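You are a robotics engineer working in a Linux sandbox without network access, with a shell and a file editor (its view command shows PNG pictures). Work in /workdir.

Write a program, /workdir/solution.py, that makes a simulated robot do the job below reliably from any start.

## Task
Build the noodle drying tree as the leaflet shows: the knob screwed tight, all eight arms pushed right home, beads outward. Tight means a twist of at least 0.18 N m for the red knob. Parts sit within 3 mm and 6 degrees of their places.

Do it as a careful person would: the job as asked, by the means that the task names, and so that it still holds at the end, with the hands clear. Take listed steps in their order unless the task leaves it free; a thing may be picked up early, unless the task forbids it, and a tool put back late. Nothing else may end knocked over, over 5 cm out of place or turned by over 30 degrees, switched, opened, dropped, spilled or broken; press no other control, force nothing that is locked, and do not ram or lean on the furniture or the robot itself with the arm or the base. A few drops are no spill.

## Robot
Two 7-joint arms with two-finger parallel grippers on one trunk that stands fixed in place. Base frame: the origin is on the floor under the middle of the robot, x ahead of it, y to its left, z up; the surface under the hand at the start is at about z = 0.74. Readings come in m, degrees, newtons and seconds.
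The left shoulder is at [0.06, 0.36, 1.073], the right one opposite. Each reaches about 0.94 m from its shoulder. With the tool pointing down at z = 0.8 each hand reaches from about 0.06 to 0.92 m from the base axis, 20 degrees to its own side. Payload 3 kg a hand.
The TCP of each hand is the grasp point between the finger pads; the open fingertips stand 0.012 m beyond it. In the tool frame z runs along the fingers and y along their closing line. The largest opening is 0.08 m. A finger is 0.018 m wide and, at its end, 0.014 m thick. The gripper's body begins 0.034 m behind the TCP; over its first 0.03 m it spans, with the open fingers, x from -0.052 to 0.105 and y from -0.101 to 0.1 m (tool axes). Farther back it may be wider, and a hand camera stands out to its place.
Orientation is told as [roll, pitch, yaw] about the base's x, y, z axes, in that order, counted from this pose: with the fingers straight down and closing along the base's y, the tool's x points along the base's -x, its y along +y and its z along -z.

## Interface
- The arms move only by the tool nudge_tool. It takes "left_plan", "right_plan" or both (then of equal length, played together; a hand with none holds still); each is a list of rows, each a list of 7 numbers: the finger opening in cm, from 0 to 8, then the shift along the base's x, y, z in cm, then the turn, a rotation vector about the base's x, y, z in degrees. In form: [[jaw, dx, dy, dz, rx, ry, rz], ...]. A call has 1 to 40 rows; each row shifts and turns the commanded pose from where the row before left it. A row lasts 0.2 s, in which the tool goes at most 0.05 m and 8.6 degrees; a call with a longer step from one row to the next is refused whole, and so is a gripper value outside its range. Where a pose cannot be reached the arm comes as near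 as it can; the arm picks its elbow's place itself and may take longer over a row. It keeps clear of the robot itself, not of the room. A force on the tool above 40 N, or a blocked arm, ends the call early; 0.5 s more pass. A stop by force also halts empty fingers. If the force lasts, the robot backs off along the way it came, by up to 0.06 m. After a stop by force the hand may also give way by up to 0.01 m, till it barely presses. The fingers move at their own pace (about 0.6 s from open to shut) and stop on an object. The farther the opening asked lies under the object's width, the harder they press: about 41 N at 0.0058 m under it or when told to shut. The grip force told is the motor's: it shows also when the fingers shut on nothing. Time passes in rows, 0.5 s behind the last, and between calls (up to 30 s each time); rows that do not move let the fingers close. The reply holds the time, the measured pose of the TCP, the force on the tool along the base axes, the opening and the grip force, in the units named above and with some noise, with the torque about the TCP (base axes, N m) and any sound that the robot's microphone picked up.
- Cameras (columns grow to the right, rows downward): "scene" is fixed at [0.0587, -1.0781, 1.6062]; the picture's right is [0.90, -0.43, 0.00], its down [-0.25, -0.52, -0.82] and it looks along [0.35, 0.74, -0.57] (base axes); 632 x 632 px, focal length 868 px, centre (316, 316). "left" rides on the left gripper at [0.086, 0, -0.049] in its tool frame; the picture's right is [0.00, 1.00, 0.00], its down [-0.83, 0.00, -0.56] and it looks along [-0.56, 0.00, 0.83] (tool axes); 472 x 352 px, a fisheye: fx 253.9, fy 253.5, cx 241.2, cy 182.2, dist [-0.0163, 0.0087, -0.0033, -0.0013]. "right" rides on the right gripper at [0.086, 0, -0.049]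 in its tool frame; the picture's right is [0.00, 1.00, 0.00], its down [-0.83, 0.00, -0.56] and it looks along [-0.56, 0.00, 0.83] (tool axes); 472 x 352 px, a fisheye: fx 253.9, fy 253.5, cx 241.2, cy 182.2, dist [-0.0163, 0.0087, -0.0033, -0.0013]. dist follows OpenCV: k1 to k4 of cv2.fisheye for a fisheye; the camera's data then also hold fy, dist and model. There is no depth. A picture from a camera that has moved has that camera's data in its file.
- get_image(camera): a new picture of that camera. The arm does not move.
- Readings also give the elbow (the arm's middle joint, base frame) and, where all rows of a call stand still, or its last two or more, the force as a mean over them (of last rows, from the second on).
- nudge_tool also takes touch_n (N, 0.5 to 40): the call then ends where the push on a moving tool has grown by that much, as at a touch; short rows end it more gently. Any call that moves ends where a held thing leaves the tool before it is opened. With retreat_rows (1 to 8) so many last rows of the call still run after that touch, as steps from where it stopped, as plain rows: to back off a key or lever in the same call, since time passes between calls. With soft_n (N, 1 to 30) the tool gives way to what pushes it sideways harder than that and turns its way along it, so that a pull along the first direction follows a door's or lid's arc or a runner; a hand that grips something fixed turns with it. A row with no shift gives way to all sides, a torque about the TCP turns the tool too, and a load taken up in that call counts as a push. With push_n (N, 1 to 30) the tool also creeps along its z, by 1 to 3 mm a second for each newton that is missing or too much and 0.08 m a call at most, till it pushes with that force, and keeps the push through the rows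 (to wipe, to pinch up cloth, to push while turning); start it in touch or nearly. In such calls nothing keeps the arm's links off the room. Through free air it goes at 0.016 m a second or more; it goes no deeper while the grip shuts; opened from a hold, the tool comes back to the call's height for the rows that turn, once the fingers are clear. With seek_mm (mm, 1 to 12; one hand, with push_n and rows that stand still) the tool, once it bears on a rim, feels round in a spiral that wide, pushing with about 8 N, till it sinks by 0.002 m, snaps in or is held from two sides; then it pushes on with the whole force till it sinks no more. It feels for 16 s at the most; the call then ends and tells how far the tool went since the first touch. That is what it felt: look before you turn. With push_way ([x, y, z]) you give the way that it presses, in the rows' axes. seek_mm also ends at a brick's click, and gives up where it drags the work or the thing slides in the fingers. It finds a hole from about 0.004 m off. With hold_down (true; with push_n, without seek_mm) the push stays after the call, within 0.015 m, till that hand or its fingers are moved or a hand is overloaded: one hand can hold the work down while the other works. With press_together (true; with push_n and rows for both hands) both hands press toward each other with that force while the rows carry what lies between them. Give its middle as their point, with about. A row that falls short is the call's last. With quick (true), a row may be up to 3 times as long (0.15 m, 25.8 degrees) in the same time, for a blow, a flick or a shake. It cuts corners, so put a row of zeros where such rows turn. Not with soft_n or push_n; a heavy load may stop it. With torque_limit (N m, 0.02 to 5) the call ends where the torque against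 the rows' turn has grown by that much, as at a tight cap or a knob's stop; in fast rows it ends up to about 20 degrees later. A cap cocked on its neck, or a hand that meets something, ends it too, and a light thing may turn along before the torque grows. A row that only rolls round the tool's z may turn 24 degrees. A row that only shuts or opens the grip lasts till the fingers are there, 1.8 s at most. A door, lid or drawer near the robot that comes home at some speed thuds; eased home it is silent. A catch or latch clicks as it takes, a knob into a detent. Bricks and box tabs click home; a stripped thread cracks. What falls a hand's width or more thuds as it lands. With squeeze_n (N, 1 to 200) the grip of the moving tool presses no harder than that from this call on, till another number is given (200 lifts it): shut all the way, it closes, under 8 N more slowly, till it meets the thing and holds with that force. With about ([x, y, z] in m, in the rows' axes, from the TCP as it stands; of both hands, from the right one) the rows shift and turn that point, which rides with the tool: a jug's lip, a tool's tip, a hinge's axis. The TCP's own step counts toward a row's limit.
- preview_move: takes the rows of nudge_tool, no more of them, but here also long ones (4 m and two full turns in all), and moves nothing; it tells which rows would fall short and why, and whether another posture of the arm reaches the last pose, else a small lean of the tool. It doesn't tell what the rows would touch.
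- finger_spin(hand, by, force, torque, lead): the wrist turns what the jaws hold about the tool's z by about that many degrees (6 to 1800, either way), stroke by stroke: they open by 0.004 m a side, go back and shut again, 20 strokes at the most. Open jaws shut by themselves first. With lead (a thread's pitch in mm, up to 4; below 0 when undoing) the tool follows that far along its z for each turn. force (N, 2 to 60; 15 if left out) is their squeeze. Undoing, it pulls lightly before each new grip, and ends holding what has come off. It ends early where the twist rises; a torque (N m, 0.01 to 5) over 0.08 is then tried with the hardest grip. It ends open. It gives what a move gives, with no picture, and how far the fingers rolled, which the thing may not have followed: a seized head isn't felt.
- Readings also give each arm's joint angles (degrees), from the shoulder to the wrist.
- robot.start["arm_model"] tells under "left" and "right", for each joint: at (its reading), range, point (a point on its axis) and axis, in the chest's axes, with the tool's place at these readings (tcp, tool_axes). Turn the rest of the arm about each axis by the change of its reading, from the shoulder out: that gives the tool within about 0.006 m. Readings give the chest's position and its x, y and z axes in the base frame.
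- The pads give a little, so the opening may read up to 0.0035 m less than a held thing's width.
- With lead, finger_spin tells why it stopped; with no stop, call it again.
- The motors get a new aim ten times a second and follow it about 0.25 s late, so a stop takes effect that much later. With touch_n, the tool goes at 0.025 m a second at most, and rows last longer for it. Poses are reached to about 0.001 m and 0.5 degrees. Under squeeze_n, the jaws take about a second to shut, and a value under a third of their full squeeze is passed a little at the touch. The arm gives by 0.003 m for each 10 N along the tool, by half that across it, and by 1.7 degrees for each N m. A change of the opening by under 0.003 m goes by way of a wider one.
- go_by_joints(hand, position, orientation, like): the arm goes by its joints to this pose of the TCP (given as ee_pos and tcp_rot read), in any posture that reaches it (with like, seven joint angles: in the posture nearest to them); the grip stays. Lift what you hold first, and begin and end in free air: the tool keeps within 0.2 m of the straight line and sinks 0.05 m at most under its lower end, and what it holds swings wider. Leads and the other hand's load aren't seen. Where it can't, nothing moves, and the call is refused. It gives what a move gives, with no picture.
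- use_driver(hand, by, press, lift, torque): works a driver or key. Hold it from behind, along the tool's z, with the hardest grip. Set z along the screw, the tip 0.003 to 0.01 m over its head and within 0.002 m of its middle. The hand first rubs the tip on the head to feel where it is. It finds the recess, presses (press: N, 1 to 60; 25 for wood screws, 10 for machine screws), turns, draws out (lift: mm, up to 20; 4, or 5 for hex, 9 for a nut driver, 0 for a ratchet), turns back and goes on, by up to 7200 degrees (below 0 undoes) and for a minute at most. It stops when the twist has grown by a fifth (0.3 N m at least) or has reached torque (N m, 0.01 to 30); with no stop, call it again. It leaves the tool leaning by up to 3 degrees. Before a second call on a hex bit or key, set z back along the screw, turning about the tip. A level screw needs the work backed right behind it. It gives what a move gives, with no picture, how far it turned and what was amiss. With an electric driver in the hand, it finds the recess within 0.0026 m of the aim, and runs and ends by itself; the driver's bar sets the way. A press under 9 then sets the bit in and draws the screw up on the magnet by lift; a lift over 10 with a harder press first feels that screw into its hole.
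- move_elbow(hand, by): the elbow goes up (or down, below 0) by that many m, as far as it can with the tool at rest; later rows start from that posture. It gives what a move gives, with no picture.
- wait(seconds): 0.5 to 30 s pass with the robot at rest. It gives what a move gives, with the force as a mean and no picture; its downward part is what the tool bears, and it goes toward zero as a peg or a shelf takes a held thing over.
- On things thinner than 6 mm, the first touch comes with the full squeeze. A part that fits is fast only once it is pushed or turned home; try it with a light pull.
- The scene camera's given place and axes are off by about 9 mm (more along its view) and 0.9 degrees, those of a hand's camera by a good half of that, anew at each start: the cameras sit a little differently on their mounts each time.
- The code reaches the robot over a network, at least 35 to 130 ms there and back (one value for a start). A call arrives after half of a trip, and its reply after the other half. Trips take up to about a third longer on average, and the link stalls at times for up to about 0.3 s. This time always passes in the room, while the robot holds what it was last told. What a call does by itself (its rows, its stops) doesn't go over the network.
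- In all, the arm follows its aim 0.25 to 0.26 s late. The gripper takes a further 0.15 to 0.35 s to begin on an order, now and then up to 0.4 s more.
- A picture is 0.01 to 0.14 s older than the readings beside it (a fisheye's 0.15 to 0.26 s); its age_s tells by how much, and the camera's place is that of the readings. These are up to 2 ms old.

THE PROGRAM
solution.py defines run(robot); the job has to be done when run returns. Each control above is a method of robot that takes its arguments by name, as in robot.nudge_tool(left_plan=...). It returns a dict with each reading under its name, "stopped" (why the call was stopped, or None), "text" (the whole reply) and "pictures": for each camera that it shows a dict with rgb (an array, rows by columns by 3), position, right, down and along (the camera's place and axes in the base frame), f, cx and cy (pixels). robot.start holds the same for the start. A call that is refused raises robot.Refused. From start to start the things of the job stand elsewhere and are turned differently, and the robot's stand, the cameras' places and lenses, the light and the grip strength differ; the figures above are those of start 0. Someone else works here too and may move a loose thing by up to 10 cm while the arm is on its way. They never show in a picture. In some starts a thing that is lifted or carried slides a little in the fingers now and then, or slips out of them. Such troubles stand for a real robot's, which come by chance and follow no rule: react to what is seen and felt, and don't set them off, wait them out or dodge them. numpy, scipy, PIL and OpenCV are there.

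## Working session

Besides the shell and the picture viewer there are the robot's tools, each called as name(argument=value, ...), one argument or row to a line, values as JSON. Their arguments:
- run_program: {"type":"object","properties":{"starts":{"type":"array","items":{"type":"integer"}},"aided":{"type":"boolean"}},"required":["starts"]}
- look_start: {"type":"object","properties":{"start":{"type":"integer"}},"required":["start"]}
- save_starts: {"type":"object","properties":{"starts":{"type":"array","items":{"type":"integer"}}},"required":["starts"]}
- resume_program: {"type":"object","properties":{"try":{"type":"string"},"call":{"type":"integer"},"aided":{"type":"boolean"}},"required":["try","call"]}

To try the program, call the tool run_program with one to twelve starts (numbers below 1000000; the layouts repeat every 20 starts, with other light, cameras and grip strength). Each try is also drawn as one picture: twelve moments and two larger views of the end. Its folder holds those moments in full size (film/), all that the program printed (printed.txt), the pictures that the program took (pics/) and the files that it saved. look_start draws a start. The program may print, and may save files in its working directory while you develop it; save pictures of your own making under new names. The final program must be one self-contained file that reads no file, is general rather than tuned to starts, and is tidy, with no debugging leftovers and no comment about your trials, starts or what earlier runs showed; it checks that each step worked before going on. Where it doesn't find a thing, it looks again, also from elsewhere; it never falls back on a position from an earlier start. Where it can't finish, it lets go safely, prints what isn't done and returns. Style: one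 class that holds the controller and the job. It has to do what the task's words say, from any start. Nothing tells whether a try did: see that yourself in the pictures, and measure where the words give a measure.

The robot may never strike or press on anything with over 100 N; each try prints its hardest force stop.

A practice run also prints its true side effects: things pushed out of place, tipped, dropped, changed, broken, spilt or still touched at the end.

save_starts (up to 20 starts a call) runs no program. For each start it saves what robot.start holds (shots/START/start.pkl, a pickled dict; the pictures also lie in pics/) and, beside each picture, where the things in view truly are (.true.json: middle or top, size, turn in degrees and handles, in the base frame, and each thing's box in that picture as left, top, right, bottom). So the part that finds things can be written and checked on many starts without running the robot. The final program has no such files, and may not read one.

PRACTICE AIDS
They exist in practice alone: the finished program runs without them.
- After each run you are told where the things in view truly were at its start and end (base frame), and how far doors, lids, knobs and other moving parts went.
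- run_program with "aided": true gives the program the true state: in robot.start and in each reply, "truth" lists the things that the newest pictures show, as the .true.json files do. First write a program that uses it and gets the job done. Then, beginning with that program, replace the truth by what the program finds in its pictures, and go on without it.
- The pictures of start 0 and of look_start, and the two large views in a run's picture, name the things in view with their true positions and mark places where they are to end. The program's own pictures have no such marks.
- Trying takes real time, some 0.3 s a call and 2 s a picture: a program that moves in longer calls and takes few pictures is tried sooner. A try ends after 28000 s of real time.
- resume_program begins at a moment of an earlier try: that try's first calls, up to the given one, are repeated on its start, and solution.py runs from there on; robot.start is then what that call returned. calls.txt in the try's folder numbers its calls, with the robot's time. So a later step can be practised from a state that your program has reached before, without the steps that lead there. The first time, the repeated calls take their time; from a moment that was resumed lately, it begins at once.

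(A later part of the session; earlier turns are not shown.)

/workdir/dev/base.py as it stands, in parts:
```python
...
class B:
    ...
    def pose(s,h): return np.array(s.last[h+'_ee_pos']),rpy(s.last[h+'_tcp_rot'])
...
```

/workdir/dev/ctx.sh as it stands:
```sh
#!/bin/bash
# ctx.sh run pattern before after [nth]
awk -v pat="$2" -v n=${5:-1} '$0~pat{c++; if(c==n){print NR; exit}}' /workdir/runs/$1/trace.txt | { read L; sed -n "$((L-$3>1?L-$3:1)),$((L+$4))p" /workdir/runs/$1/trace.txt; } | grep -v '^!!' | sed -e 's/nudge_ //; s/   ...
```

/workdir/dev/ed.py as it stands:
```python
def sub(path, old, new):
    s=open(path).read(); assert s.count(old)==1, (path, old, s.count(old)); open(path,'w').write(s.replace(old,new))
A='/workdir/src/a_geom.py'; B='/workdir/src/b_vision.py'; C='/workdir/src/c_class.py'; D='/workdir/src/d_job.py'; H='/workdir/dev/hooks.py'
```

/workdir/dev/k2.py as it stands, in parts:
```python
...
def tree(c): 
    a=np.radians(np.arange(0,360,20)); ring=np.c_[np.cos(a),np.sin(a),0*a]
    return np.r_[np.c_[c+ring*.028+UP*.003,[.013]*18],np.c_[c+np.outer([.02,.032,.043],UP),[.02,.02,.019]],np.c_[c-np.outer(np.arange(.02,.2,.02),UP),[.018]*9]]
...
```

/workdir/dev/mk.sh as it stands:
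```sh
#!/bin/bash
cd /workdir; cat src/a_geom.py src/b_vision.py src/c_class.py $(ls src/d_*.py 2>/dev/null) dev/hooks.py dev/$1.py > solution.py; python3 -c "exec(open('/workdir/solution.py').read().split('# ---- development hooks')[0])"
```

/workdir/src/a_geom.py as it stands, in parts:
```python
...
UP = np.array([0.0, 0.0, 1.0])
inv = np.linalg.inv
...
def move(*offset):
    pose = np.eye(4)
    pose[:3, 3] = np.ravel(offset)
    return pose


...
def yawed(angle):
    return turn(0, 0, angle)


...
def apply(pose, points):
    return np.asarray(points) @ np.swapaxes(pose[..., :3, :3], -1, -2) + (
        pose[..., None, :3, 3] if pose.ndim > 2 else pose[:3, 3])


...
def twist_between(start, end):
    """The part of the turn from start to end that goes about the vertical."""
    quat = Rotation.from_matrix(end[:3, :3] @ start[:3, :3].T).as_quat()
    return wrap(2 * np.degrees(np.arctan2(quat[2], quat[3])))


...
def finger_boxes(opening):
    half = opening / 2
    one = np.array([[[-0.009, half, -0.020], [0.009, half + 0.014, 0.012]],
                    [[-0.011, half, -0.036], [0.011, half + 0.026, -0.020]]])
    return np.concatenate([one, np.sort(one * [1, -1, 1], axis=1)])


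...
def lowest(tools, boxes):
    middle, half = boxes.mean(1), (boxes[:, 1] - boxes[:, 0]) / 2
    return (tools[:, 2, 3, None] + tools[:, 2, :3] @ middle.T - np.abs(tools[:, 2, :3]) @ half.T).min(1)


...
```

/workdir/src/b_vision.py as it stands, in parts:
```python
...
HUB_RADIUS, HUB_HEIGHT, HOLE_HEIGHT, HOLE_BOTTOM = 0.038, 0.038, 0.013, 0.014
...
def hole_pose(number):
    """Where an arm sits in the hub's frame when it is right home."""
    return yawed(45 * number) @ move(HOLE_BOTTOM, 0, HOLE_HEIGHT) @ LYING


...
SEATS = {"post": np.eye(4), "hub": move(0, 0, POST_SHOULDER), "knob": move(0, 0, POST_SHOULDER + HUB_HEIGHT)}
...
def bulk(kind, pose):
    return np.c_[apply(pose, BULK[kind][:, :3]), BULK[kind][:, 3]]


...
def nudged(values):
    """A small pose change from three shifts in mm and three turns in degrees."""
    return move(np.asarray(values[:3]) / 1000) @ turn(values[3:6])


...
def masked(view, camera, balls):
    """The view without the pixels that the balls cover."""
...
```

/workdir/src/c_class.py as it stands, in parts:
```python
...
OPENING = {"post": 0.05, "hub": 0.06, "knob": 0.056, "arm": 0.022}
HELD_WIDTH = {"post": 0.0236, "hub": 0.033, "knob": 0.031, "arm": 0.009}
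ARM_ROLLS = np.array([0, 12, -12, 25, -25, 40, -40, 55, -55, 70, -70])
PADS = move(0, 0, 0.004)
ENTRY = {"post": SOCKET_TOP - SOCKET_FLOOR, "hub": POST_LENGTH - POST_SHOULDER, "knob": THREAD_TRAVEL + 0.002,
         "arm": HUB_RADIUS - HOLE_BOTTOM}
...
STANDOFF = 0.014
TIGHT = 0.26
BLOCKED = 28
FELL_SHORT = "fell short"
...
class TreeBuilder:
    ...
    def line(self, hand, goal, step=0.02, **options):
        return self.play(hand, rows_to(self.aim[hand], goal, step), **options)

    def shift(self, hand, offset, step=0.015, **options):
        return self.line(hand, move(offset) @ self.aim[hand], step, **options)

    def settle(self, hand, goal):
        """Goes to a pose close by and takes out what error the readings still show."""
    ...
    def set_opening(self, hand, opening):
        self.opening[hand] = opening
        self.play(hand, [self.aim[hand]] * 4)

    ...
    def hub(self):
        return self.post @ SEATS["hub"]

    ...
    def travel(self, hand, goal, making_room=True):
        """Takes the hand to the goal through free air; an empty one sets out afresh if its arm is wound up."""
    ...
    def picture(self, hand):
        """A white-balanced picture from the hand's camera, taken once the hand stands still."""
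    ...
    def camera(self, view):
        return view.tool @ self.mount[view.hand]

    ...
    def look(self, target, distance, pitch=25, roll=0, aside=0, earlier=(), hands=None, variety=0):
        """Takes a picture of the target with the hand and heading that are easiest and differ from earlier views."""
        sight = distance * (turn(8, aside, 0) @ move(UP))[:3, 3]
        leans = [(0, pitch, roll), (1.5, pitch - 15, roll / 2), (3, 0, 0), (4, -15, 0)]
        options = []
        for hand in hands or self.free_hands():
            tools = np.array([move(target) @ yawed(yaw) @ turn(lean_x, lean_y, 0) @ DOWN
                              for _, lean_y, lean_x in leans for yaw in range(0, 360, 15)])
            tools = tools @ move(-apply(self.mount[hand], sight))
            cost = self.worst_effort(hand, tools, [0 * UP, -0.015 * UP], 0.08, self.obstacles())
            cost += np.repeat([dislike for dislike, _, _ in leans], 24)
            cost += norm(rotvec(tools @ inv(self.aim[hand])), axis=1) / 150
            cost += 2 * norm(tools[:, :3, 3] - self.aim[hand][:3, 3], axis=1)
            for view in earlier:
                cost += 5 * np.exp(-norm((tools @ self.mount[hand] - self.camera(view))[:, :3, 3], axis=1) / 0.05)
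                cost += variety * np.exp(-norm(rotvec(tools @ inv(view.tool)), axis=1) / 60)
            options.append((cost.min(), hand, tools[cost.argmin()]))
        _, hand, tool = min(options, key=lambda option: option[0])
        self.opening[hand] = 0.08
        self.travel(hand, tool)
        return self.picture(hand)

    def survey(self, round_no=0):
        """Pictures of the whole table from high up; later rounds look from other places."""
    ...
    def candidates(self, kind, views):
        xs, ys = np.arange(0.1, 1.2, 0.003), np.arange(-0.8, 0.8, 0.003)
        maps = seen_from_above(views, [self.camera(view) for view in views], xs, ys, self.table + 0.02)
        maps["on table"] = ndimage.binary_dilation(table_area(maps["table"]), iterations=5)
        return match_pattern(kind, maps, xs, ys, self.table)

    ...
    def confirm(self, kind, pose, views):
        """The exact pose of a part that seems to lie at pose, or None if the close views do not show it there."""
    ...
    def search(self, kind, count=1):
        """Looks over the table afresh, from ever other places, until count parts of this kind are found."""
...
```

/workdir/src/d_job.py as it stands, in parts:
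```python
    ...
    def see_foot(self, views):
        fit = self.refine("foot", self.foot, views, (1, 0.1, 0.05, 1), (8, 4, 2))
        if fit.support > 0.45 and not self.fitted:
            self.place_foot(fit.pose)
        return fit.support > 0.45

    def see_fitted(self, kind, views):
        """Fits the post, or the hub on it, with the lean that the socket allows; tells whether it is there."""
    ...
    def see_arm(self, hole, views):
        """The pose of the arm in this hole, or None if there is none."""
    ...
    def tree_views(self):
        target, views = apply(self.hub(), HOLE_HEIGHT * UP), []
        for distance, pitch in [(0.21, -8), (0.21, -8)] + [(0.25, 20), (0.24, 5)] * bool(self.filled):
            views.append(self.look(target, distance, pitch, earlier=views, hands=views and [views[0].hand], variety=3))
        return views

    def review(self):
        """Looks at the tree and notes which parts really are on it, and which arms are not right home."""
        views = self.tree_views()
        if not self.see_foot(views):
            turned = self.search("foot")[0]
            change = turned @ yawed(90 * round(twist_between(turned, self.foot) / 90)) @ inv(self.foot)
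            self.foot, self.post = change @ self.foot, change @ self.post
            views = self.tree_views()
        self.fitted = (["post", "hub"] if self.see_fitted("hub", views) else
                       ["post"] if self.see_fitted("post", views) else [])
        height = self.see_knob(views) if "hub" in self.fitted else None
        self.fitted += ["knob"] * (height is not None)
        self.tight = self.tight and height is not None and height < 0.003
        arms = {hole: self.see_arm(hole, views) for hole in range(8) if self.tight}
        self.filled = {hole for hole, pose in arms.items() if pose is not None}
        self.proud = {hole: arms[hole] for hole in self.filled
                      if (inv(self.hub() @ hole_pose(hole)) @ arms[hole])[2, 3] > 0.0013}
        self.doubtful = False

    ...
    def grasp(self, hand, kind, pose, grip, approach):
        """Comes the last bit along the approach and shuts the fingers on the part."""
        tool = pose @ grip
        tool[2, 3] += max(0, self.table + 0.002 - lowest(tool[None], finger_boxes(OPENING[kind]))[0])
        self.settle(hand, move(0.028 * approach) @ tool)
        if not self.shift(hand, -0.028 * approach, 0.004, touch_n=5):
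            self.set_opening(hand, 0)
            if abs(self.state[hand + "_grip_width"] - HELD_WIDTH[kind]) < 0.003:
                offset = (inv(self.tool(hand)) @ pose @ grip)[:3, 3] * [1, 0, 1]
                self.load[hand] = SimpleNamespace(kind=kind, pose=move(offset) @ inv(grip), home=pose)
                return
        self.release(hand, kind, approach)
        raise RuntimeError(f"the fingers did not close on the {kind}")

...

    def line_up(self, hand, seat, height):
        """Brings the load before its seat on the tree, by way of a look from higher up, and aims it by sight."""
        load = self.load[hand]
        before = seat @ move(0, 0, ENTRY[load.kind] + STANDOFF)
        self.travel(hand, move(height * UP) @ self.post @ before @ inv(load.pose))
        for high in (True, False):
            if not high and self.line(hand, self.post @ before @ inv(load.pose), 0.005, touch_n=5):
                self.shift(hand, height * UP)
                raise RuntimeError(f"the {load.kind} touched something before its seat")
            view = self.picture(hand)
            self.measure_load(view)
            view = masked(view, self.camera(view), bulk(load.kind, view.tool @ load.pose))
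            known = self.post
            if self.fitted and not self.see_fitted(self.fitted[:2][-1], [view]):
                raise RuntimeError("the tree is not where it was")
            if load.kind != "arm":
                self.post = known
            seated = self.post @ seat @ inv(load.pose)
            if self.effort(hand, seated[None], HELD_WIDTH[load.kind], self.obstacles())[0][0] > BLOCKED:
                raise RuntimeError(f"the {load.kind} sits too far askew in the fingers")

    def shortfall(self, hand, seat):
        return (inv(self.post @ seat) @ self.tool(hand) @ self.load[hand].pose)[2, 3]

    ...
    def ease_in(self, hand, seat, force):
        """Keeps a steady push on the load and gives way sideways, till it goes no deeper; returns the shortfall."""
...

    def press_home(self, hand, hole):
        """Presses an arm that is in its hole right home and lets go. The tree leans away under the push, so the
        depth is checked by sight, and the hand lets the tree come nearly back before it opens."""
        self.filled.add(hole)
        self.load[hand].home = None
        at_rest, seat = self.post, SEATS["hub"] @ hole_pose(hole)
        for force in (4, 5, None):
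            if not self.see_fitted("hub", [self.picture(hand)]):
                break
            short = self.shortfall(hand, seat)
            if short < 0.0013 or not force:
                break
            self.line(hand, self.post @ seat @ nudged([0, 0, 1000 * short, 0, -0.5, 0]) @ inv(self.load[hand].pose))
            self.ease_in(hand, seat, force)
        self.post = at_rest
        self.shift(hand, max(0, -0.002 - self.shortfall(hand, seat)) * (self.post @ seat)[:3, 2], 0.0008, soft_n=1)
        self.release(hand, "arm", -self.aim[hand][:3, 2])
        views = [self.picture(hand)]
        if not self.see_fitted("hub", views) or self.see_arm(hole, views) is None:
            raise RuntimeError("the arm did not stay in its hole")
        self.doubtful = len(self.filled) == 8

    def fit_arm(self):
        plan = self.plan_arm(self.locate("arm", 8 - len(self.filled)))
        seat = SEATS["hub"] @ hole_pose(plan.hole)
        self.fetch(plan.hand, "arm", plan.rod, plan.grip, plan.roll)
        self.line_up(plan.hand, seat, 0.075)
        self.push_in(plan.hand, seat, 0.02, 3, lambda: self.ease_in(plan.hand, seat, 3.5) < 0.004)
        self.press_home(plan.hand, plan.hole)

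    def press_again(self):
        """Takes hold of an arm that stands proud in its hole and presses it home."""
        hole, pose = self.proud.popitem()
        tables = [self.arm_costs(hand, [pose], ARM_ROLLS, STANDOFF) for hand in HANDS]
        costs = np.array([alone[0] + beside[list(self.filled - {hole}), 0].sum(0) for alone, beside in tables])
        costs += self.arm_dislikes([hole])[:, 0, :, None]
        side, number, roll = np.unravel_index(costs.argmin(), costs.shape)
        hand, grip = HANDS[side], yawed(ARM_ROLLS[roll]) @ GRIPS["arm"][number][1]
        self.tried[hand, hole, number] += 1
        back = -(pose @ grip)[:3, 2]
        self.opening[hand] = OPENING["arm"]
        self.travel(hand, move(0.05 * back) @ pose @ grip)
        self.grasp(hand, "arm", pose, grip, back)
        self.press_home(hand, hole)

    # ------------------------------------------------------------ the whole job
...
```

View /workdir/dev/a.png

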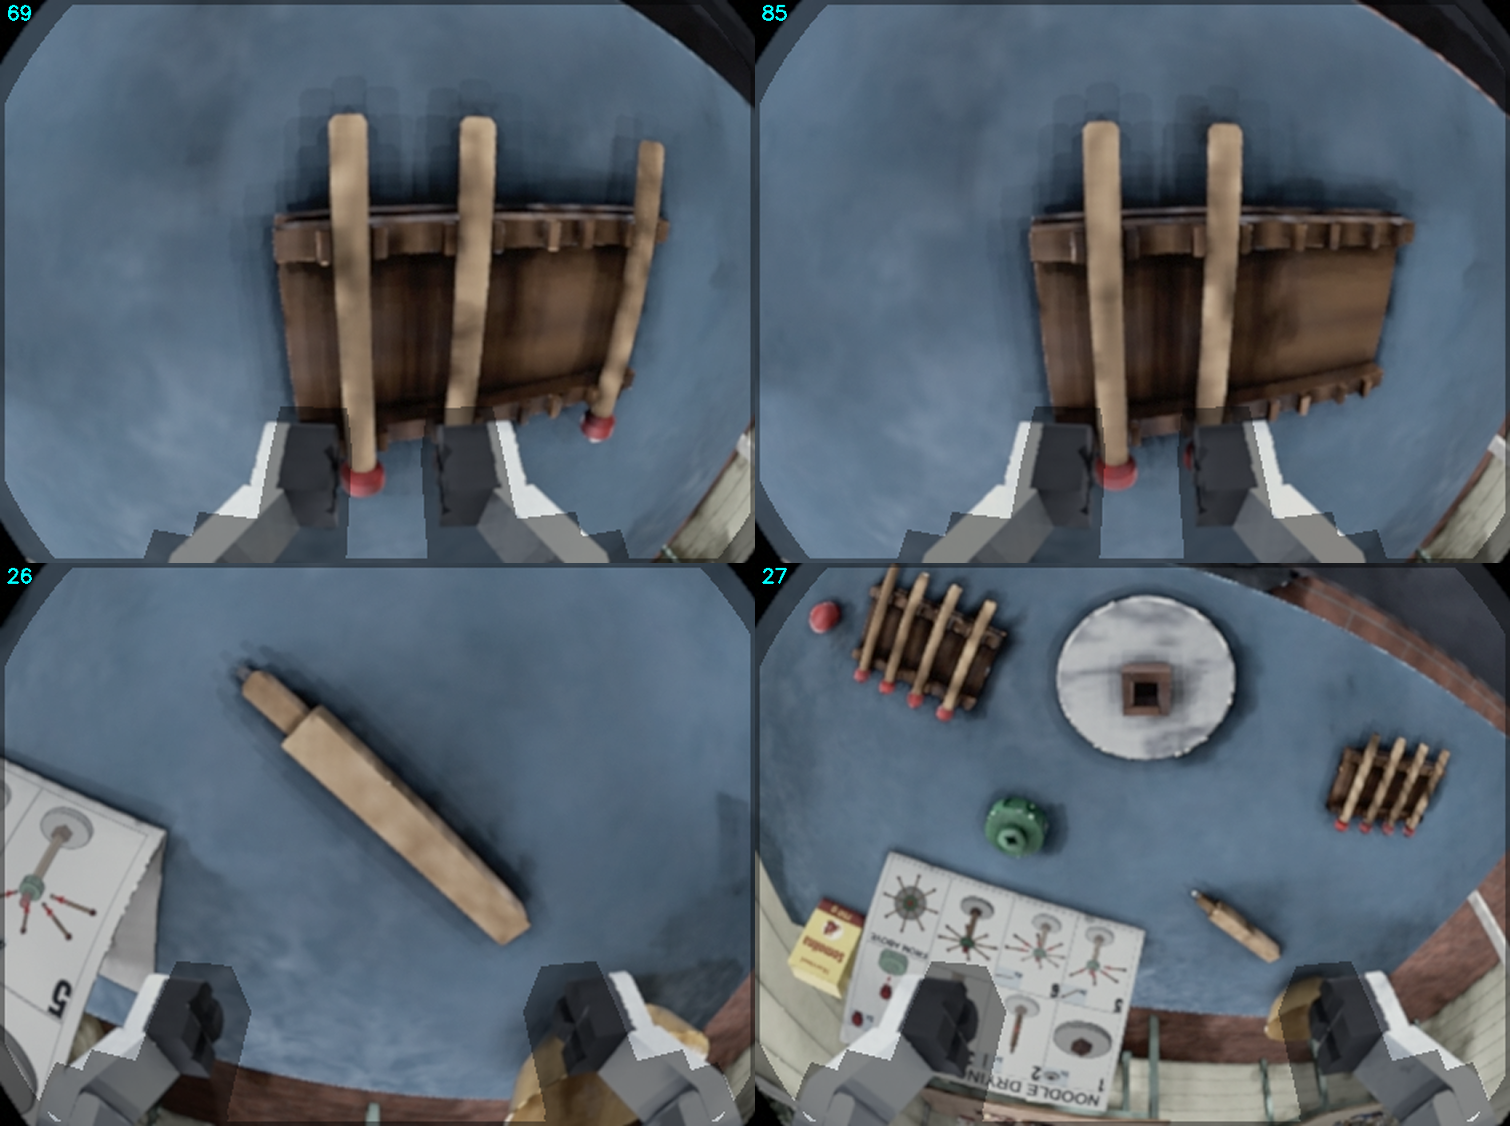

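```bash
cd /workdir; cp -r src dev/src_026; cat > /tmp/e.py <<'E'
import sys; sys.path.insert(0,'/workdir/dev')
from ed import *
sub(D,'''        """Comes the last bit along the approach and shuts the fingers on the part."""
        tool = pose @ grip
        tool[2, 3] += max(0, self.table + 0.002 - lowest(tool[None], finger_boxes(OPENING[kind]))[0])
        self.settle(hand, move(0.028 * approach) @ tool)
        if not self.shift(hand, -0.028 * approach, 0.004, touch_n=5):
            self.set_opening(hand, 0)
''','''        """Comes the last bit along the approach, stays just clear of what the part lies on, and shuts the fingers."""
        tool = pose @ grip
        floor = max(self.table + 0.001, (tool @ PADS)[2, 3] - FINGER_ROOM[kind])
        tool[2, 3] += max(0, floor - lowest(tool[None], finger_boxes(OPENING[kind]))[0])
        self.settle(hand, move(0.028 * approach) @ tool)
        touched = self.shift(hand, -0.028 * approach, 0.004, touch_n=3)
        if touched or self.state[hand + "_contact_force"] @ approach > 1.8:
            self.shift(hand, 0.0012 * approach)
        if (self.tool(hand) - pose @ grip)[:3, 3] @ approach < 0.007:
            self.set_opening(hand, 0)
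''')
sub(C,'''ARM_ROLLS =''','''FINGER_ROOM = {"post": 0.012, "hub": 0.0085, "knob": 0.018, "arm": 0.013}
ARM_ROLLS =''')
sub(C,'''        self.opening[hand] = 0.08
        self.travel(hand, tool)
        return self.picture(hand)
''','''        if not self.load[hand]:
            self.opening[hand] = 0.08
        self.travel(hand, tool)
        return self.picture(hand)
''')
sub(D,'''    def line_up(self, hand, seat, height):
        """Brings the load before its seat on the tree, by way of a look from higher up, and aims it by sight."""
        load = self.load[hand]
        before = seat @ move(0, 0, ENTRY[load.kind] + STANDOFF)
''','''    def faces_seat(self, hand):
        """Whether the hand's camera has the seat in view while the load goes on."""
        load = self.load[hand]
        return load.pose[0, 2] < 0 if load.kind == "arm" else load.kind != "post"

    def sight_tree(self, view):
        """Finds the tree's lean in a picture that also shows the load."""
        load, known = self.load[view.hand], self.post
        view = masked(view, self.camera(view), bulk(load.kind, view.tool @ load.pose))
        if not self.see_fitted(self.fitted[:2][-1], [view]):
            raise RuntimeError("the tree is not where it was")
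        if load.kind != "arm":
            self.post = known

    def line_up(self, hand, seat, height):
        """Brings the load before its seat on the tree, by way of a look from higher up, and aims it by sight."""
        load = self.load[hand]
        if load.kind == "arm" and not self.faces_seat(hand):
            self.sight_tree(self.look(apply(self.hub(), HOLE_HEIGHT * UP), 0.22, 5, aside=28, hands=[hand]))
        before = seat @ move(0, 0, ENTRY[load.kind] + STANDOFF)
''')
sub(D,'''            view = masked(view, self.camera(view), bulk(load.kind, view.tool @ load.pose))
            known = self.post
            if self.fitted and not self.see_fitted(self.fitted[:2][-1], [view]):
                raise RuntimeError("the tree is not where it was")
            if load.kind != "arm":
                self.post = known
''','''            if self.faces_seat(hand):
                self.sight_tree(view)
''')
sub(D,'''        at_rest, seat = self.post, SEATS["hub"] @ hole_pose(hole)
        for force in (4, 5, None):
            if not self.see_fitted("hub", [self.picture(hand)]):
                break
            short = self.shortfall(hand, seat)
''','''        at_rest, seat, in_view = self.post, SEATS["hub"] @ hole_pose(hole), self.faces_seat(hand)
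        if not in_view:
            self.ease_in(hand, seat, 4.5)
        for force in (4, 5, None):
            if not in_view or not self.see_fitted("hub", [self.picture(hand)]):
                break
            short = self.shortfall(hand, seat)
''')
sub(D,'''        views = [self.picture(hand)]
        if not self.see_fitted("hub", views) or self.see_arm(hole, views) is None:
            raise RuntimeError("the arm did not stay in its hole")
        self.doubtful = len(self.filled) == 8
''','''        self.doubtful = len(self.filled) == 8 or not in_view
        if not self.doubtful:
            views = [self.picture(hand)]
            self.doubtful = not self.see_fitted("hub", views) or self.see_arm(hole, views) is None
''')
sub(D,'''        views = self.tree_views()
        if not self.see_foot(views):
            turned = self.search("foot")[0]
            change = turned @ yawed(90 * round(twist_between(turned, self.foot) / 90)) @ inv(self.foot)
            self.foot, self.post = change @ self.foot, change @ self.post
            views = self.tree_views()
''','''        views = self.tree_views()
        if not (self.see_foot(views) or self.see_fitted("hub", views)):
            views = self.follow_foot()
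''')
sub(D,'''    def review(self):
''','''    def follow_foot(self):
        """Finds a foot that was moved, keeping above whatever stands in it; returns new views of the tree."""
        def move_to(foot):
            change = foot @ yawed(90 * round(twist_between(foot, self.foot) / 90)) @ inv(self.foot)
            self.foot, self.post = change @ self.foot, change @ self.post

        for round_no in range(2):
            for _, place in self.candidates("foot", self.survey(round_no))[:1]:
                move_to(move((place - self.foot)[:3, 3]) @ self.foot)
                views = self.tree_views()
                foot = self.confirm("foot", self.foot, views)
                if foot is not None:
                    move_to(foot)
                    return views
        raise RuntimeError("the foot is not to be seen")

    def review(self):
''')
E
python3 /tmp/e.py && dev/mk.sh r2; dev/ctx.sh 026_start8 "DONE arm 8" 0 140 1 | sed -n '41,140p' | grep -v "^see_arm\|^ #[0-9]* t" | cut -c1-150 | head -40
```

```text
see_fitted hub True sup 0.78 sh[0.78] sc 0.53 d[ 0.03 0. -0.01 -0.07 1.99 0. ] hub [420.5 -9.3 949.6]z[0.03 0.03 1. ]x39.1 
shortfall 1.9 
shortfall 2.0 
shortfall -0.8 
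shortfall -3.5 
shortfall -5.0 
shortfall -7.4 
 #524 picture 90 left arm [12.24 -0.04 9.37] tilt 88 TH [428. -3.] 40.0 2:-0.7/2 5:0.4/-1 1:-0.6/5 4:0.1/-2 6:0.9/2 7:0.6/5 0:-0.4/7 3:0.3/-1
see_fitted hub False sup 0.40 sh[0.4] sc 1.42 d[ 0.03 -0. 0.01 0.31 2.69 0. ] hub [420.5 -9.3 949.6]z[0.03 0.03 1. ]x39.1 
shortfall -14.1 
 #529 picture 91 left arm [ 5.01 -0.27 62.94] tilt 92 TH [416. -13.] 40.0 2:0.1/2 5:0.4/2 1:-0.6/2 4:0.1/2 6:0.9/2 7:0.5/2 0:-0.4/2 3:0.3/2
see_fitted hub True sup 0.79 sh[0.79] sc 0.42 d[ 0. 0. -0. 0.04 -0.09 -0. ] hub [415.6 -13.5 949.7]z[0. 0. 1.]x39.1 
STEP call 529 t1040
 #533 picture 92 left TH [416. -13.] 40.0 2:0.1/2 5:0.4/2 1:-0.6/2 4:0.1/2 6:0.9/2 7:0.5/2 0:-0.4/2 3:0.3/2
 #537 picture 93 left TH [416. -13.] 40.0 2:0.1/2 5:0.4/2 1:-0.6/2 4:0.1/2 6:0.9/2 7:0.5/2 0:-0.4/2 3:0.3/2
 #541 picture 94 left TH [416. -13.] 40.0 2:0.1/2 5:0.4/2 1:-0.6/2 4:0.1/2 6:0.9/2 7:0.5/2 0:-0.4/2 3:0.3/2
 #546 picture 95 left TH [416. -13.] 40.0 2:0.1/2 5:0.4/2 1:-0.6/2 4:0.1/2 6:0.9/2 7:0.5/2 0:-0.4/2 3:0.3/2
refine foot sup 0.45 sh[0.53 0.29 0.05] sc 1.29 d[-0.11 0.27 -0. -0. 0. 0.27] [415.2 -14. 739.8]z[0. 0. 1.]x40.4 
see_foot False 
 #550 picture 96 left TH [416. -13.] 40.0 2:0.1/2 5:0.4/2 1:-0.6/2 4:0.1/2 6:0.9/2 7:0.5/2 0:-0.4/2 3:0.3/2
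 #554 picture 97 left TH [416. -13.] 40.0 2:0.1/2 5:0.4/2 1:-0.6/2 4:0.1/2 6:0.9/2 7:0.5/2 0:-0.4/2 3:0.3/2
 #560 picture 98 right TH [416. -13.] 40.0 2:0.1/2 5:0.4/2 1:-0.6/2 4:0.1/2 6:0.9/2 7:0.5/2 0:-0.4/2 3:0.3/2
 #564 picture 99 right TH [416. -13.] 40.0 2:0.1/2 5:0.4/2 1:-0.6/2 4:0.1/2 6:0.9/2 7:0.5/2 0:-0.4/2 3:0.3/2
candidates foot [0.84 0.29 0.26 0.26 0.26 0.25 0.24 0.23 0.22] 
route_costs r n5 worst 108.4 cost 101.4 
route_costs r n19 worst 94.7 cost 99.1 
route_costs r n38 worst 94.6 cost 99.0 
unwind right 
route_costs r n5 worst 108.2 cost 101.3 
route_costs r n16 worst 108.2 cost 101.3 
route_costs r n32 worst 108.2 cost 101.3 
unwind right 
route_costs r n5 worst 108.2 cost 101.3 
route_costs r n16 worst 108.2 cost 101.3 
route_costs r n32 worst 108.2 cost 101.3 
SETBACK RuntimeError('no free way for the right arm') ['review', 'search', 'pick_out', 'look', 'travel']
STEP call 568 t1093
 #572 picture 100 right TH [416. -13.] 40.0 2:0.1/2 5:0.4/2 1:-0.6/2 4:0.1/2 6:0.9/2 7:0.5/2 0:-0.4/2 3:0.3/2
 #576 picture 101 right TH [416. -13.] 40.0 2:0.1/2 5:0.4/2 1:-0.6/2 4:0.1/2 6:0.9/2 7:0.5/2 0:-0.4/2 3:0.3/2
 #580 picture 102 right TH [416. -13.] 40.0 2:0.1/2 5:0.4/2 1:-0.6/2 4:0.1/2 6:0.9/2 7:0.5/2 0:-0.4/2 3:0.3/2
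```

```bash
cd /workdir; cat > /tmp/e.py <<'E'
import sys; sys.path.insert(0,'/workdir/dev')
from ed import *
sub(D,'''    def press_home(self, hand, hole):
        """Presses an arm that is in its hole right home and lets go. The tree leans away under the push, so the
        depth is checked by sight, and the hand lets the tree come nearly back before it opens."""
''','''    def press_home(self, hand, hole, in_view):
        """Presses an arm that is in its hole right home and lets go. The tree leans away under the push, so the
        depth is checked by sight, and the hand lets the tree come nearly back before it opens."""
''')
sub(D,'''        at_rest, seat, in_view = self.post, SEATS["hub"] @ hole_pose(hole), self.faces_seat(hand)
        if not in_view:
            self.ease_in(hand, seat, 4.5)
        for force in (4, 5, None):
            if not in_view or not self.see_fitted("hub", [self.picture(hand)]):
                break
            short = self.shortfall(hand, seat)
            if short < 0.0013 or not force:
                break
            self.line(hand, self.post @ seat @ nudged([0, 0, 1000 * short, 0, -0.5, 0]) @ inv(self.load[hand].pose))
            self.ease_in(hand, seat, force)
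''','''        at_rest, seat = self.post, SEATS["hub"] @ hole_pose(hole)
        for force in (4, 4.5) if in_view else (4,):
            if in_view:
                if not self.see_fitted("hub", [self.picture(hand)]) or self.shortfall(hand, seat) < PROUD:
                    break
                aimed = nudged([0, 0, 1000 * self.shortfall(hand, seat), 0, -0.5, 0])
                self.line(hand, self.post @ seat @ aimed @ inv(self.load[hand].pose))
            self.ease_in(hand, seat, force)
''')
sub(D,'''        self.press_home(plan.hand, plan.hole)''','''        self.press_home(plan.hand, plan.hole, self.faces_seat(plan.hand))''')
sub(D,'''        self.grasp(hand, "arm", pose, grip, back)
        self.press_home(hand, hole)''','''        self.grasp(hand, "arm", pose, grip, back)
        self.tried[hole] += 1
        self.press_home(hand, hole, False)''')
sub(D,'''        self.proud = {hole: arms[hole] for hole in self.filled
                      if (inv(self.hub() @ hole_pose(hole)) @ arms[hole])[2, 3] > 0.0013}''','''        self.proud = {hole: arms[hole] for hole in self.filled
                      if (inv(self.hub() @ hole_pose(hole)) @ arms[hole])[2, 3] > PROUD * (2 if self.tried[hole] > 1 else 1)}''')
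sub(C,'''TIGHT = 0.26
''','''PROUD = 0.0013
TIGHT = 0.26
''')
E
python3 /tmp/e.py && dev/mk.sh r2
```

```text
(no output)
```

run_program(
  starts=[4,6,10,9,11,12],
  aided=true,
)

```text
start 4: the program ran to its end; ended at 1639 s after 905 calls; force stops 0; side effects: noodle arm2 is still touched; picture: runs/027_start4/film.png
truly, at the start (base frame, m): marble foot middle [0.325, -0.161, 0.767], turned -165.0 degrees; square post middle [0.657, 0.083, 0.752], turned 59.0 degrees; green hub middle [0.542, -0.271, 0.759], turned 109.0 degrees; drying arm middle [0.339, 0.225, 0.763], turned -79.0 degrees; drying arm middle [0.347, 0.186, 0.763], turned -79.0 degrees; drying arm middle [0.354, 0.149, 0.763], turned -79.0 degrees; drying arm middle [0.362, 0.111, 0.763], turned -79.0 degrees; drying arm middle [0.338, -0.342, 0.763], turned -108.0 degrees; drying arm middle [0.326, -0.38, 0.763], turned -108.0 degrees; drying arm middle [0.315, -0.416, 0.763], turned -108.0 degrees; drying arm middle [0.304, -0.451, 0.763], turned -108.0 degrees; red knob middle [0.295, -0.53, 0.757], turned -179.0 degrees; notched rest middle [0.356, 0.169, 0.751], turned -79.0 degrees; leaflet middle [0.772, -0.281, 0.873], turned -99.0 degrees; notched rest middle [0.326, -0.399, 0.751], turned -108.0 degrees
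truly, at the end (base frame, m): marble foot middle [0.325, -0.162, 0.767], turned -165.0 degrees; square post middle [0.325, -0.162, 0.88], turned -165.0 degrees; green hub middle [0.325, -0.162, 0.969], turned 105.0 degrees; drying arm middle [0.398, -0.203, 0.961], turned -119.0 degrees; drying arm middle [0.254, -0.119, 0.961], turned 58.0 degrees; drying arm middle [0.209, -0.196, 0.963], turned 106.0 degrees; drying arm middle [0.284, -0.234, 0.961], turned 150.0 degrees; drying arm middle [0.348, -0.242, 0.961], turned -162.0 degrees; drying arm middle [0.406, -0.142, 0.961], turned -77.0 degrees; drying arm middle [0.368, -0.091, 0.961], turned -32.0 degrees; drying arm middle [0.302, -0.082, 0.961], turned 17.0 degrees; red knob middle [0.325, -0.162, 1.005], turned -180.0 degrees; notched rest middle [0.326, -0.4, 0.751], turned -108.0 degrees
GAVE UP ['1 of the arms are not in', 'the tree is not checked']
#423 no free way for the left arm | #483 the fingers did not close on the arm | #548 no free way for the left arm | #651 no free way for the left arm | #718 no free way for the left arm | #792 the arm touched something before its seat | #905 the tree is not where it was

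start 6: the program ran to its end; ended at 1048 s after 546 calls; force stops 0; side effects: none; picture: runs/027_start6/film.png
truly, at the start (base frame, m): marble foot middle [0.74, 0.014, 0.767], turned 51.0 degrees; square post middle [0.81, 0.291, 0.752], turned 58.0 degrees; green hub middle [0.524, -0.003, 0.759], turned 135.0 degrees; drying arm middle [0.637, 0.357, 0.763], turned -108.0 degrees; drying arm middle [0.624, 0.319, 0.763], turned -108.0 degrees; drying arm middle [0.613, 0.283, 0.763], turned -108.0 degrees; drying arm middle [0.601, 0.247, 0.763], turned -108.0 degrees; drying arm middle [0.512, -0.214, 0.763], turned -82.0 degrees; drying arm middle [0.517, -0.254, 0.763], turned -82.0 degrees; drying arm middle [0.523, -0.291, 0.763], turned -82.0 degrees; drying arm middle [0.528, -0.327, 0.763], turned -82.0 degrees; red knob middle [0.6, -0.404, 0.757], turned 51.0 degrees; notched rest middle [0.526, -0.271, 0.751], turned -82.0 degrees; notched rest middle [0.625, 0.3, 0.751], turned -108.0 degrees; leaflet middle [0.998, -0.096, 0.873], turned -88.0 degrees
truly, at the end (base frame, m): marble foot middle [0.74, 0.014, 0.767], turned 52.0 degrees; square post middle [0.74, 0.015, 0.88], turned 51.0 degrees; green hub middle [0.74, 0.015, 0.969], turned 51.0 degrees; drying arm middle [0.687, -0.05, 0.961], turned 140.0 degrees; drying arm middle [0.658, 0.006, 0.961], turned 95.0 degrees; drying arm middle [0.793, 0.079, 0.961], turned -39.0 degrees; drying arm middle [0.731, 0.097, 0.961], turned 6.0 degrees; drying arm middle [0.823, 0.023, 0.961], turned -81.0 degrees; drying arm middle [0.806, -0.038, 0.961], turned -132.0 degrees; drying arm middle [0.748, -0.068, 0.961], turned -176.0 degrees; drying arm middle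 [0.675, 0.065, 0.961], turned 53.0 degrees; red knob middle [0.74, 0.014, 1.005], turned -8.0 degrees
The drying tree is built.

start 10: the program ran to its end; ended at 1102 s after 549 calls; force stops 0; side effects: none; picture: runs/027_start10/film.png
truly, at the start (base frame, m): marble foot middle [0.755, -0.096, 0.767], turned -84.0 degrees; square post middle [0.817, 0.129, 0.752], turned 100.0 degrees; green hub middle [0.847, -0.302, 0.759], turned 76.0 degrees; drying arm middle [0.657, 0.311, 0.763], turned -91.0 degrees; drying arm middle [0.656, 0.271, 0.763], turned -91.0 degrees; drying arm middle [0.656, 0.233, 0.763], turned -91.0 degrees; drying arm middle [0.655, 0.195, 0.763], turned -91.0 degrees; drying arm middle [0.683, -0.298, 0.763], turned -81.0 degrees; drying arm middle [0.689, -0.337, 0.763], turned -81.0 degrees; drying arm middle [0.695, -0.375, 0.763], turned -81.0 degrees; drying arm middle [0.701, -0.411, 0.763], turned -81.0 degrees; red knob middle [0.682, -0.497, 0.757], turned -74.0 degrees; notched rest middle [0.662, 0.253, 0.751], turned -91.0 degrees; notched rest middle [0.698, -0.354, 0.751], turned -81.0 degrees
truly, at the end (base frame, m): marble foot middle [0.755, -0.096, 0.767], turned -84.0 degrees; square post middle [0.755, -0.096, 0.88], turned 6.0 degrees; green hub middle [0.755, -0.097, 0.969], turned 96.0 degrees; drying arm middle [0.672, -0.104, 0.961], turned 95.0 degrees; drying arm middle [0.807, -0.032, 0.961], turned -37.0 degrees; drying arm middle [0.703, -0.161, 0.961], turned 140.0 degrees; drying arm middle [0.838, -0.089, 0.961], turned -89.0 degrees; drying arm middle [0.69, -0.044, 0.961], turned 51.0 degrees; drying arm middle [0.745, -0.014, 0.961], turned 8.0 degrees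; drying arm middle [0.821, -0.148, 0.961], turned -131.0 degrees; drying arm middle [0.766, -0.179, 0.961], turned -171.0 degrees; red knob middle [0.755, -0.096, 1.005], turned -88.0 degrees
The drying tree is built.

start 9: the program ran to its end; ended at 1121 s after 591 calls; force stops 0; side effects: none; picture: runs/027_start9/film.png
truly, at the start (base frame, m): marble foot middle [0.58, 0.023, 0.767], turned 120.0 degrees; square post middle [0.648, 0.275, 0.752], turned 77.0 degrees; green hub middle [0.603, -0.257, 0.759], turned 60.0 degrees; drying arm middle [0.418, 0.335, 0.763], turned -82.0 degrees; drying arm middle [0.424, 0.296, 0.763], turned -82.0 degrees; drying arm middle [0.43, 0.258, 0.763], turned -82.0 degrees; drying arm middle [0.435, 0.22, 0.763], turned -82.0 degrees; drying arm middle [0.368, -0.157, 0.763], turned -71.0 degrees; drying arm middle [0.381, -0.194, 0.763], turned -71.0 degrees; drying arm middle [0.394, -0.23, 0.763], turned -71.0 degrees; drying arm middle [0.406, -0.264, 0.763], turned -71.0 degrees; red knob middle [0.579, -0.431, 0.757], turned 50.0 degrees; leaflet middle [0.821, -0.027, 0.873], turned -93.0 degrees; notched rest middle [0.433, 0.279, 0.751], turned -82.0 degrees; notched rest middle [0.393, -0.209, 0.751], turned -71.0 degrees
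truly, at the end (base frame, m): marble foot middle [0.58, 0.023, 0.767], turned 120.0 degrees; square post middle [0.58, 0.023, 0.88], turned 30.0 degrees; green hub middle [0.579, 0.024, 0.969], turned 29.0 degrees; drying arm middle [0.652, 0.065, 0.961], turned -59.0 degrees; drying arm middle [0.507, -0.017, 0.961], turned 118.0 degrees; drying arm middle [0.557, -0.056, 0.961], turned 164.0 degrees; drying arm middle [0.541, 0.097, 0.961], turned 27.0 degrees; drying arm middle [0.5, 0.047, 0.961], turned 74.0 degrees; drying arm middle [0.622, -0.048, 0.961], turned -148.0 degrees; drying arm middle [0.604, 0.103, 0.961], turned -18.0 degrees; drying arm middle [0.66, 0.001, 0.961], turned -107.0 degrees; red knob middle [0.58, 0.023, 1.005], turned -28.0 degrees
The drying tree is built.
#203 no free way for the right arm

start 11: the program ran to its end; ended at 1368 s after 795 calls; force stops 0; side effects: none; picture: runs/027_start11/film.png
truly, at the start (base frame, m): marble foot middle [0.582, -0.014, 0.767], turned 51.0 degrees; square post middle [0.688, 0.29, 0.752], turned 99.0 degrees; green hub middle [0.673, -0.22, 0.759], turned -96.0 degrees; drying arm middle [0.474, 0.315, 0.763], turned -51.0 degrees; drying arm middle [0.499, 0.285, 0.763], turned -51.0 degrees; drying arm middle [0.523, 0.255, 0.763], turned -51.0 degrees; drying arm middle [0.548, 0.226, 0.763], turned -51.0 degrees; drying arm middle [0.462, -0.265, 0.763], turned -71.0 degrees; drying arm middle [0.475, -0.303, 0.763], turned -71.0 degrees; drying arm middle [0.487, -0.339, 0.763], turned -71.0 degrees; drying arm middle [0.499, -0.373, 0.763], turned -71.0 degrees; red knob middle [0.8, -0.42, 0.757], turned -67.0 degrees; notched rest middle [0.515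, 0.274, 0.751], turned -51.0 degrees; notched rest middle [0.486, -0.318, 0.751], turned -71.0 degrees; leaflet middle [0.895, -0.093, 0.873], turned -86.0 degrees
truly, at the end (base frame, m): marble foot middle [0.582, -0.014, 0.767], turned 51.0 degrees; square post middle [0.582, -0.014, 0.88], turned -129.0 degrees; green hub middle [0.582, -0.014, 0.969], turned -39.0 degrees; drying arm middle [0.573, 0.068, 0.961], turned 8.0 degrees; drying arm middle [0.5, -0.023, 0.961], turned 96.0 degrees; drying arm middle [0.635, 0.05, 0.961], turned -40.0 degrees; drying arm middle [0.529, -0.078, 0.961], turned 139.0 degrees; drying arm middle [0.665, -0.003, 0.961], turned -81.0 degrees; drying arm middle [0.517, 0.037, 0.961], turned 51.0 degrees; drying arm middle [0.591, -0.097, 0.961], turned -174.0 degrees; drying arm middle [0.647, -0.067, 0.961], turned -129.0 degrees; red knob middle [0.582, -0.014, 1.005], turned -36.0 degrees
The drying tree is built.
#172 the hub slipped out of the fingers | #251 the knob slipped out of the fingers | #348 the tree is not where it was | #445 the tree is not where it was | #675 the tree is not where it was

start 12: the program ran to its end; ended at 1153 s after 634 calls; force stops 0; side effects: none; picture: runs/027_start12/film.png
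truly, at the start (base frame, m): marble foot middle [0.412, -0.074, 0.767], turned -130.0 degrees; square post middle [0.601, 0.083, 0.752], turned 102.0 degrees; green hub middle [0.647, -0.17, 0.759], turned -48.0 degrees; drying arm middle [0.404, 0.221, 0.763], turned -60.0 degrees; drying arm middle [0.424, 0.186, 0.763], turned -60.0 degrees; drying arm middle [0.443, 0.153, 0.763], turned -60.0 degrees; drying arm middle [0.462, 0.12, 0.763], turned -60.0 degrees; drying arm middle [0.353, -0.259, 0.763], turned -55.0 degrees; drying arm middle [0.375, -0.291, 0.763], turned -55.0 degrees; drying arm middle [0.397, -0.323, 0.763], turned -55.0 degrees; drying arm middle [0.418, -0.352, 0.763], turned -55.0 degrees; red knob middle [0.524, -0.525, 0.757], turned -143.0 degrees; notched rest middle [0.438, 0.173, 0.751], turned -60.0 degrees; notched rest middle [0.391, -0.303, 0.751], turned -55.0 degrees
truly, at the end (base frame, m): marble foot middle [0.412, -0.074, 0.767], turned -130.0 degrees; square post middle [0.412, -0.074, 0.88], turned -130.0 degrees; green hub middle [0.412, -0.074, 0.969], turned -40.0 degrees; drying arm middle [0.466, -0.011, 0.961], turned -41.0 degrees; drying arm middle [0.348, -0.02, 0.961], turned 49.0 degrees; drying arm middle [0.359, -0.138, 0.961], turned 140.0 degrees; drying arm middle [0.329, -0.082, 0.961], turned 94.0 degrees; drying arm middle [0.495, -0.066, 0.961], turned -84.0 degrees; drying arm middle [0.403, 0.009, 0.961], turned 6.0 degrees; drying arm middle [0.421, -0.157, 0.961], turned -173.0 degrees; drying arm middle [0.477, -0.127, 0.961], turned -128.0 degrees; red knob middle [0.412, -0.074, 1.005], turned 70.0 degrees; notched rest middle [0.389, -0.3, 0.751], turned -55.0 degrees
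The drying tree is built.
#219 the knob does not go onto its seat | #296 the knob does not go onto its seat
```

```bash
cd /workdir; grep -E "plan_arm|SETBACK|DONE" runs/027_start4/trace.txt | cut -c1-170 | tail -22; Q=1 dev/ctx.sh 027_start4 "SETBACK" 14 0 1; echo;  dev/ctx.sh 027_start4 "SETBACK" 9 0 2
```

```text
plan_arm right hole 7 rod 2 grip [-3.8  0.  81.4]z[ 0.94  0.   -0.34]x180.0 roll 0 cost 0.0 (1.3s)
fit_arm DONE arm 4 call 369 (2.1s)
plan_arm right hole 2 rod 0 grip [-3.5  0.  82. ]z[ 0.87  0.   -0.5 ]x180.0 roll 0 cost 0.3 (1.2s)
fit_arm DONE arm 5 call 405 (2.1s)
plan_arm left hole 5 rod 1 grip [-1.3 -3.7 70.9]z[ 0.33  0.92 -0.23]x-110.0 roll -58 cost 2.9 (0.7s)
SETBACK RuntimeError('no free way for the left arm') ['fit_arm', 'line_up', 'travel']
plan_arm left hole 5 rod 1 grip [-1.3 -3.7 70.9]z[ 0.33  0.92 -0.23]x-110.0 roll -58 cost 4.6 (0.5s)
SETBACK RuntimeError('the fingers did not close on the arm') ['fit_arm', 'fetch', 'grasp']
plan_arm left hole 5 rod 2 grip [-1.3 -3.7 70.9]z[ 0.33  0.92 -0.23]x-110.0 roll -58 cost 6.6 (0.8s)
SETBACK RuntimeError('no free way for the left arm') ['fit_arm', 'line_up', 'travel']
plan_arm left hole 3 rod 0 grip [-3.4  0.7 82. ]z[ 0.85 -0.18 -0.5 ]x168.0 roll 12 cost 0.6 (0.5s)
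fit_arm DONE arm 6 call 629 (2.3s)
plan_arm left hole 5 rod 1 grip [-2.2 -3.2 87. ]z[0.56 0.8  0.24]x-125.0 roll -43 cost 8.8 (0.6s)
SETBACK RuntimeError('no free way for the left arm') ['fit_arm', 'line_up', 'travel']
plan_arm left hole 5 rod 0 grip [-2.2 -3.2 70.9]z[ 0.56  0.8  -0.23]x-125.0 roll -43 cost 8.8 (0.6s)
SETBACK RuntimeError('no free way for the left arm') ['fit_arm', 'line_up', 'travel']
plan_arm left hole 5 rod 1 grip [-3.6 -1.7 80. ]z[ 0.91  0.42 -0.  ]x5.4 roll -13 cost 8.5 (0.6s)
SETBACK RuntimeError('the arm touched something before its seat') ['fit_arm', 'line_up']
plan_arm left hole 5 rod 0 grip [-3.6 -1.7 80. ]z[ 0.91  0.42 -0.  ]x5.4 roll -13 cost 10.5 (0.4s)
fit_arm DONE arm 7 call 872 (2.5s)
plan_arm left hole 4 rod 0 grip [-3.8  0.  81.4]z[ 0.94  0.   -0.34]x180.0 roll 0 cost 0.4 (0.2s)
SETBACK RuntimeError('the tree is not where it was') ['fit_arm', 'line_up', 'sight_tree']
 #413 t884 l n2 p[363.7 111.4 796.1] F[-0.5, 0.2, -1.1] w0.0217 q[ -9 23 43 144 -23 40 67] 
 #414 t887 l n9 p[362.6 112.3 768.9] F[0.2, -0.3, 0.1] w0.0217 q[ -6 27 38 143 -28 37 70] {'tn': 3} 
 #415 t888 l n4 p[362.6 112.3 768.9] F[0.3, -0.1, -0.5] w0.0087 q[ -6 27 38 143 -28 37 71] 
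 #416 t890 l n7 p[363.3 112.8 808.2] F[0.4, -0.4, 1.0] w0.0088 q[-10 20 45 145 -20 41 65] 
 #417 preview left hand would fall short: row 35, 36, 37 (row 35: the arm would meet the other arm; short by 0.018 m and 0.0 degrees; no clear posture reaches the last pose from here; 
route_costs l n42 worst 0.2 cost 0.6 
 #418 preview left hand would fall short: row 30, 32, 33 (row 30: the arm would meet the other arm; short by 0.017 m and 6.0 degrees; no clear posture reaches the last pose from here; 
 #419 preview left hand would fall short: row 36, 37, 38 (row 36: the arm would meet the other arm; short by 0.008 m and 0.0 degrees; no clear posture reaches the last pose from here; 
 #420 preview left hand would fall short: row 19, 20 (row 19: the arm would meet the other arm; short by 0.049 m and 0.0 degrees; no clear posture reaches the last pose from here; it d
route_costs l n84 worst 0.2 cost 0.6 
 #421 preview left hand would fall short: row 30, 32, 33 (row 30: the arm would meet the other arm; short by 0.017 m and 6.0 degrees; no clear posture reaches the last pose from here; 
 #422 preview left hand would fall short: row 36, 37, 38 (row 36: the arm would meet the other arm; short by 0.008 m and 0.0 degrees; no clear posture reaches the last pose from here; 
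 #423 preview left hand would fall short: row 22, 23 (row 22: the arm would meet the other arm; short by 0.049 m and 0.0 degrees; no clear posture reaches the last pose from here; it d
SETBACK RuntimeError('no free way for the left arm') ['fit_arm', 'line_up', 'travel']

 #477 picture 81 left arm [-11.15 -12.79 60.31] tilt 90 TH [ 329. -161.] 105.0 7:-0.1/3 6:-0.0/2 0:0.4/4 1:0.0/3 2:-0.0/2
refine arm sup 0.94 sh[0.94 0.91] sc 0.24 d[ 0.12 0.45 0.04 0. -0.01 -0.12] [294.5 100.2 762.3]z[0.98 0.2 0. ]x-78.6 
 #478 t973 l n8 p[365.3 114.1 795.5] F[0.3, -0.1, 0.8] w0.0221 {'tn': 6} 
 #479 t974 l n2 p[364.3 113.7 795.6] F[0.4, 0.6, 0.7] w0.0221 
 #480 t976 l n9 p[366.6 113.4 781.6] F[-0.5, 0.6, 0.6] w0.0221 {'tn': 3} row 6: the arm was blocked (forearm on something outside) {'the left forearm leant on something, up to 45 N': '', 'ha
 #481 t977 l n2 p[366.4 113.3 782.7] F[0.8, -0.3, 0.1] w0.0221 {'hardest press of base, trunk or arm so far': '44 N', 'stops so far': 1}
 #482 t978 l n4 p[366.5 113.3 782.7] F[-0.5, 0.0, -0.2] w0.0221 {'hardest press of base, trunk or arm so far': '44 N', 'stops so far': 1}
 #483 t980 l n7 p[366.6 113.3 832.3] F[-0.7, 0.7, 0.5] w0.0221 {'hardest press of base, trunk or arm so far': '44 N', 'stops so far': 1}
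SETBACK RuntimeError('the fingers did not close on the arm') ['fit_arm', 'fetch', 'grasp']
```

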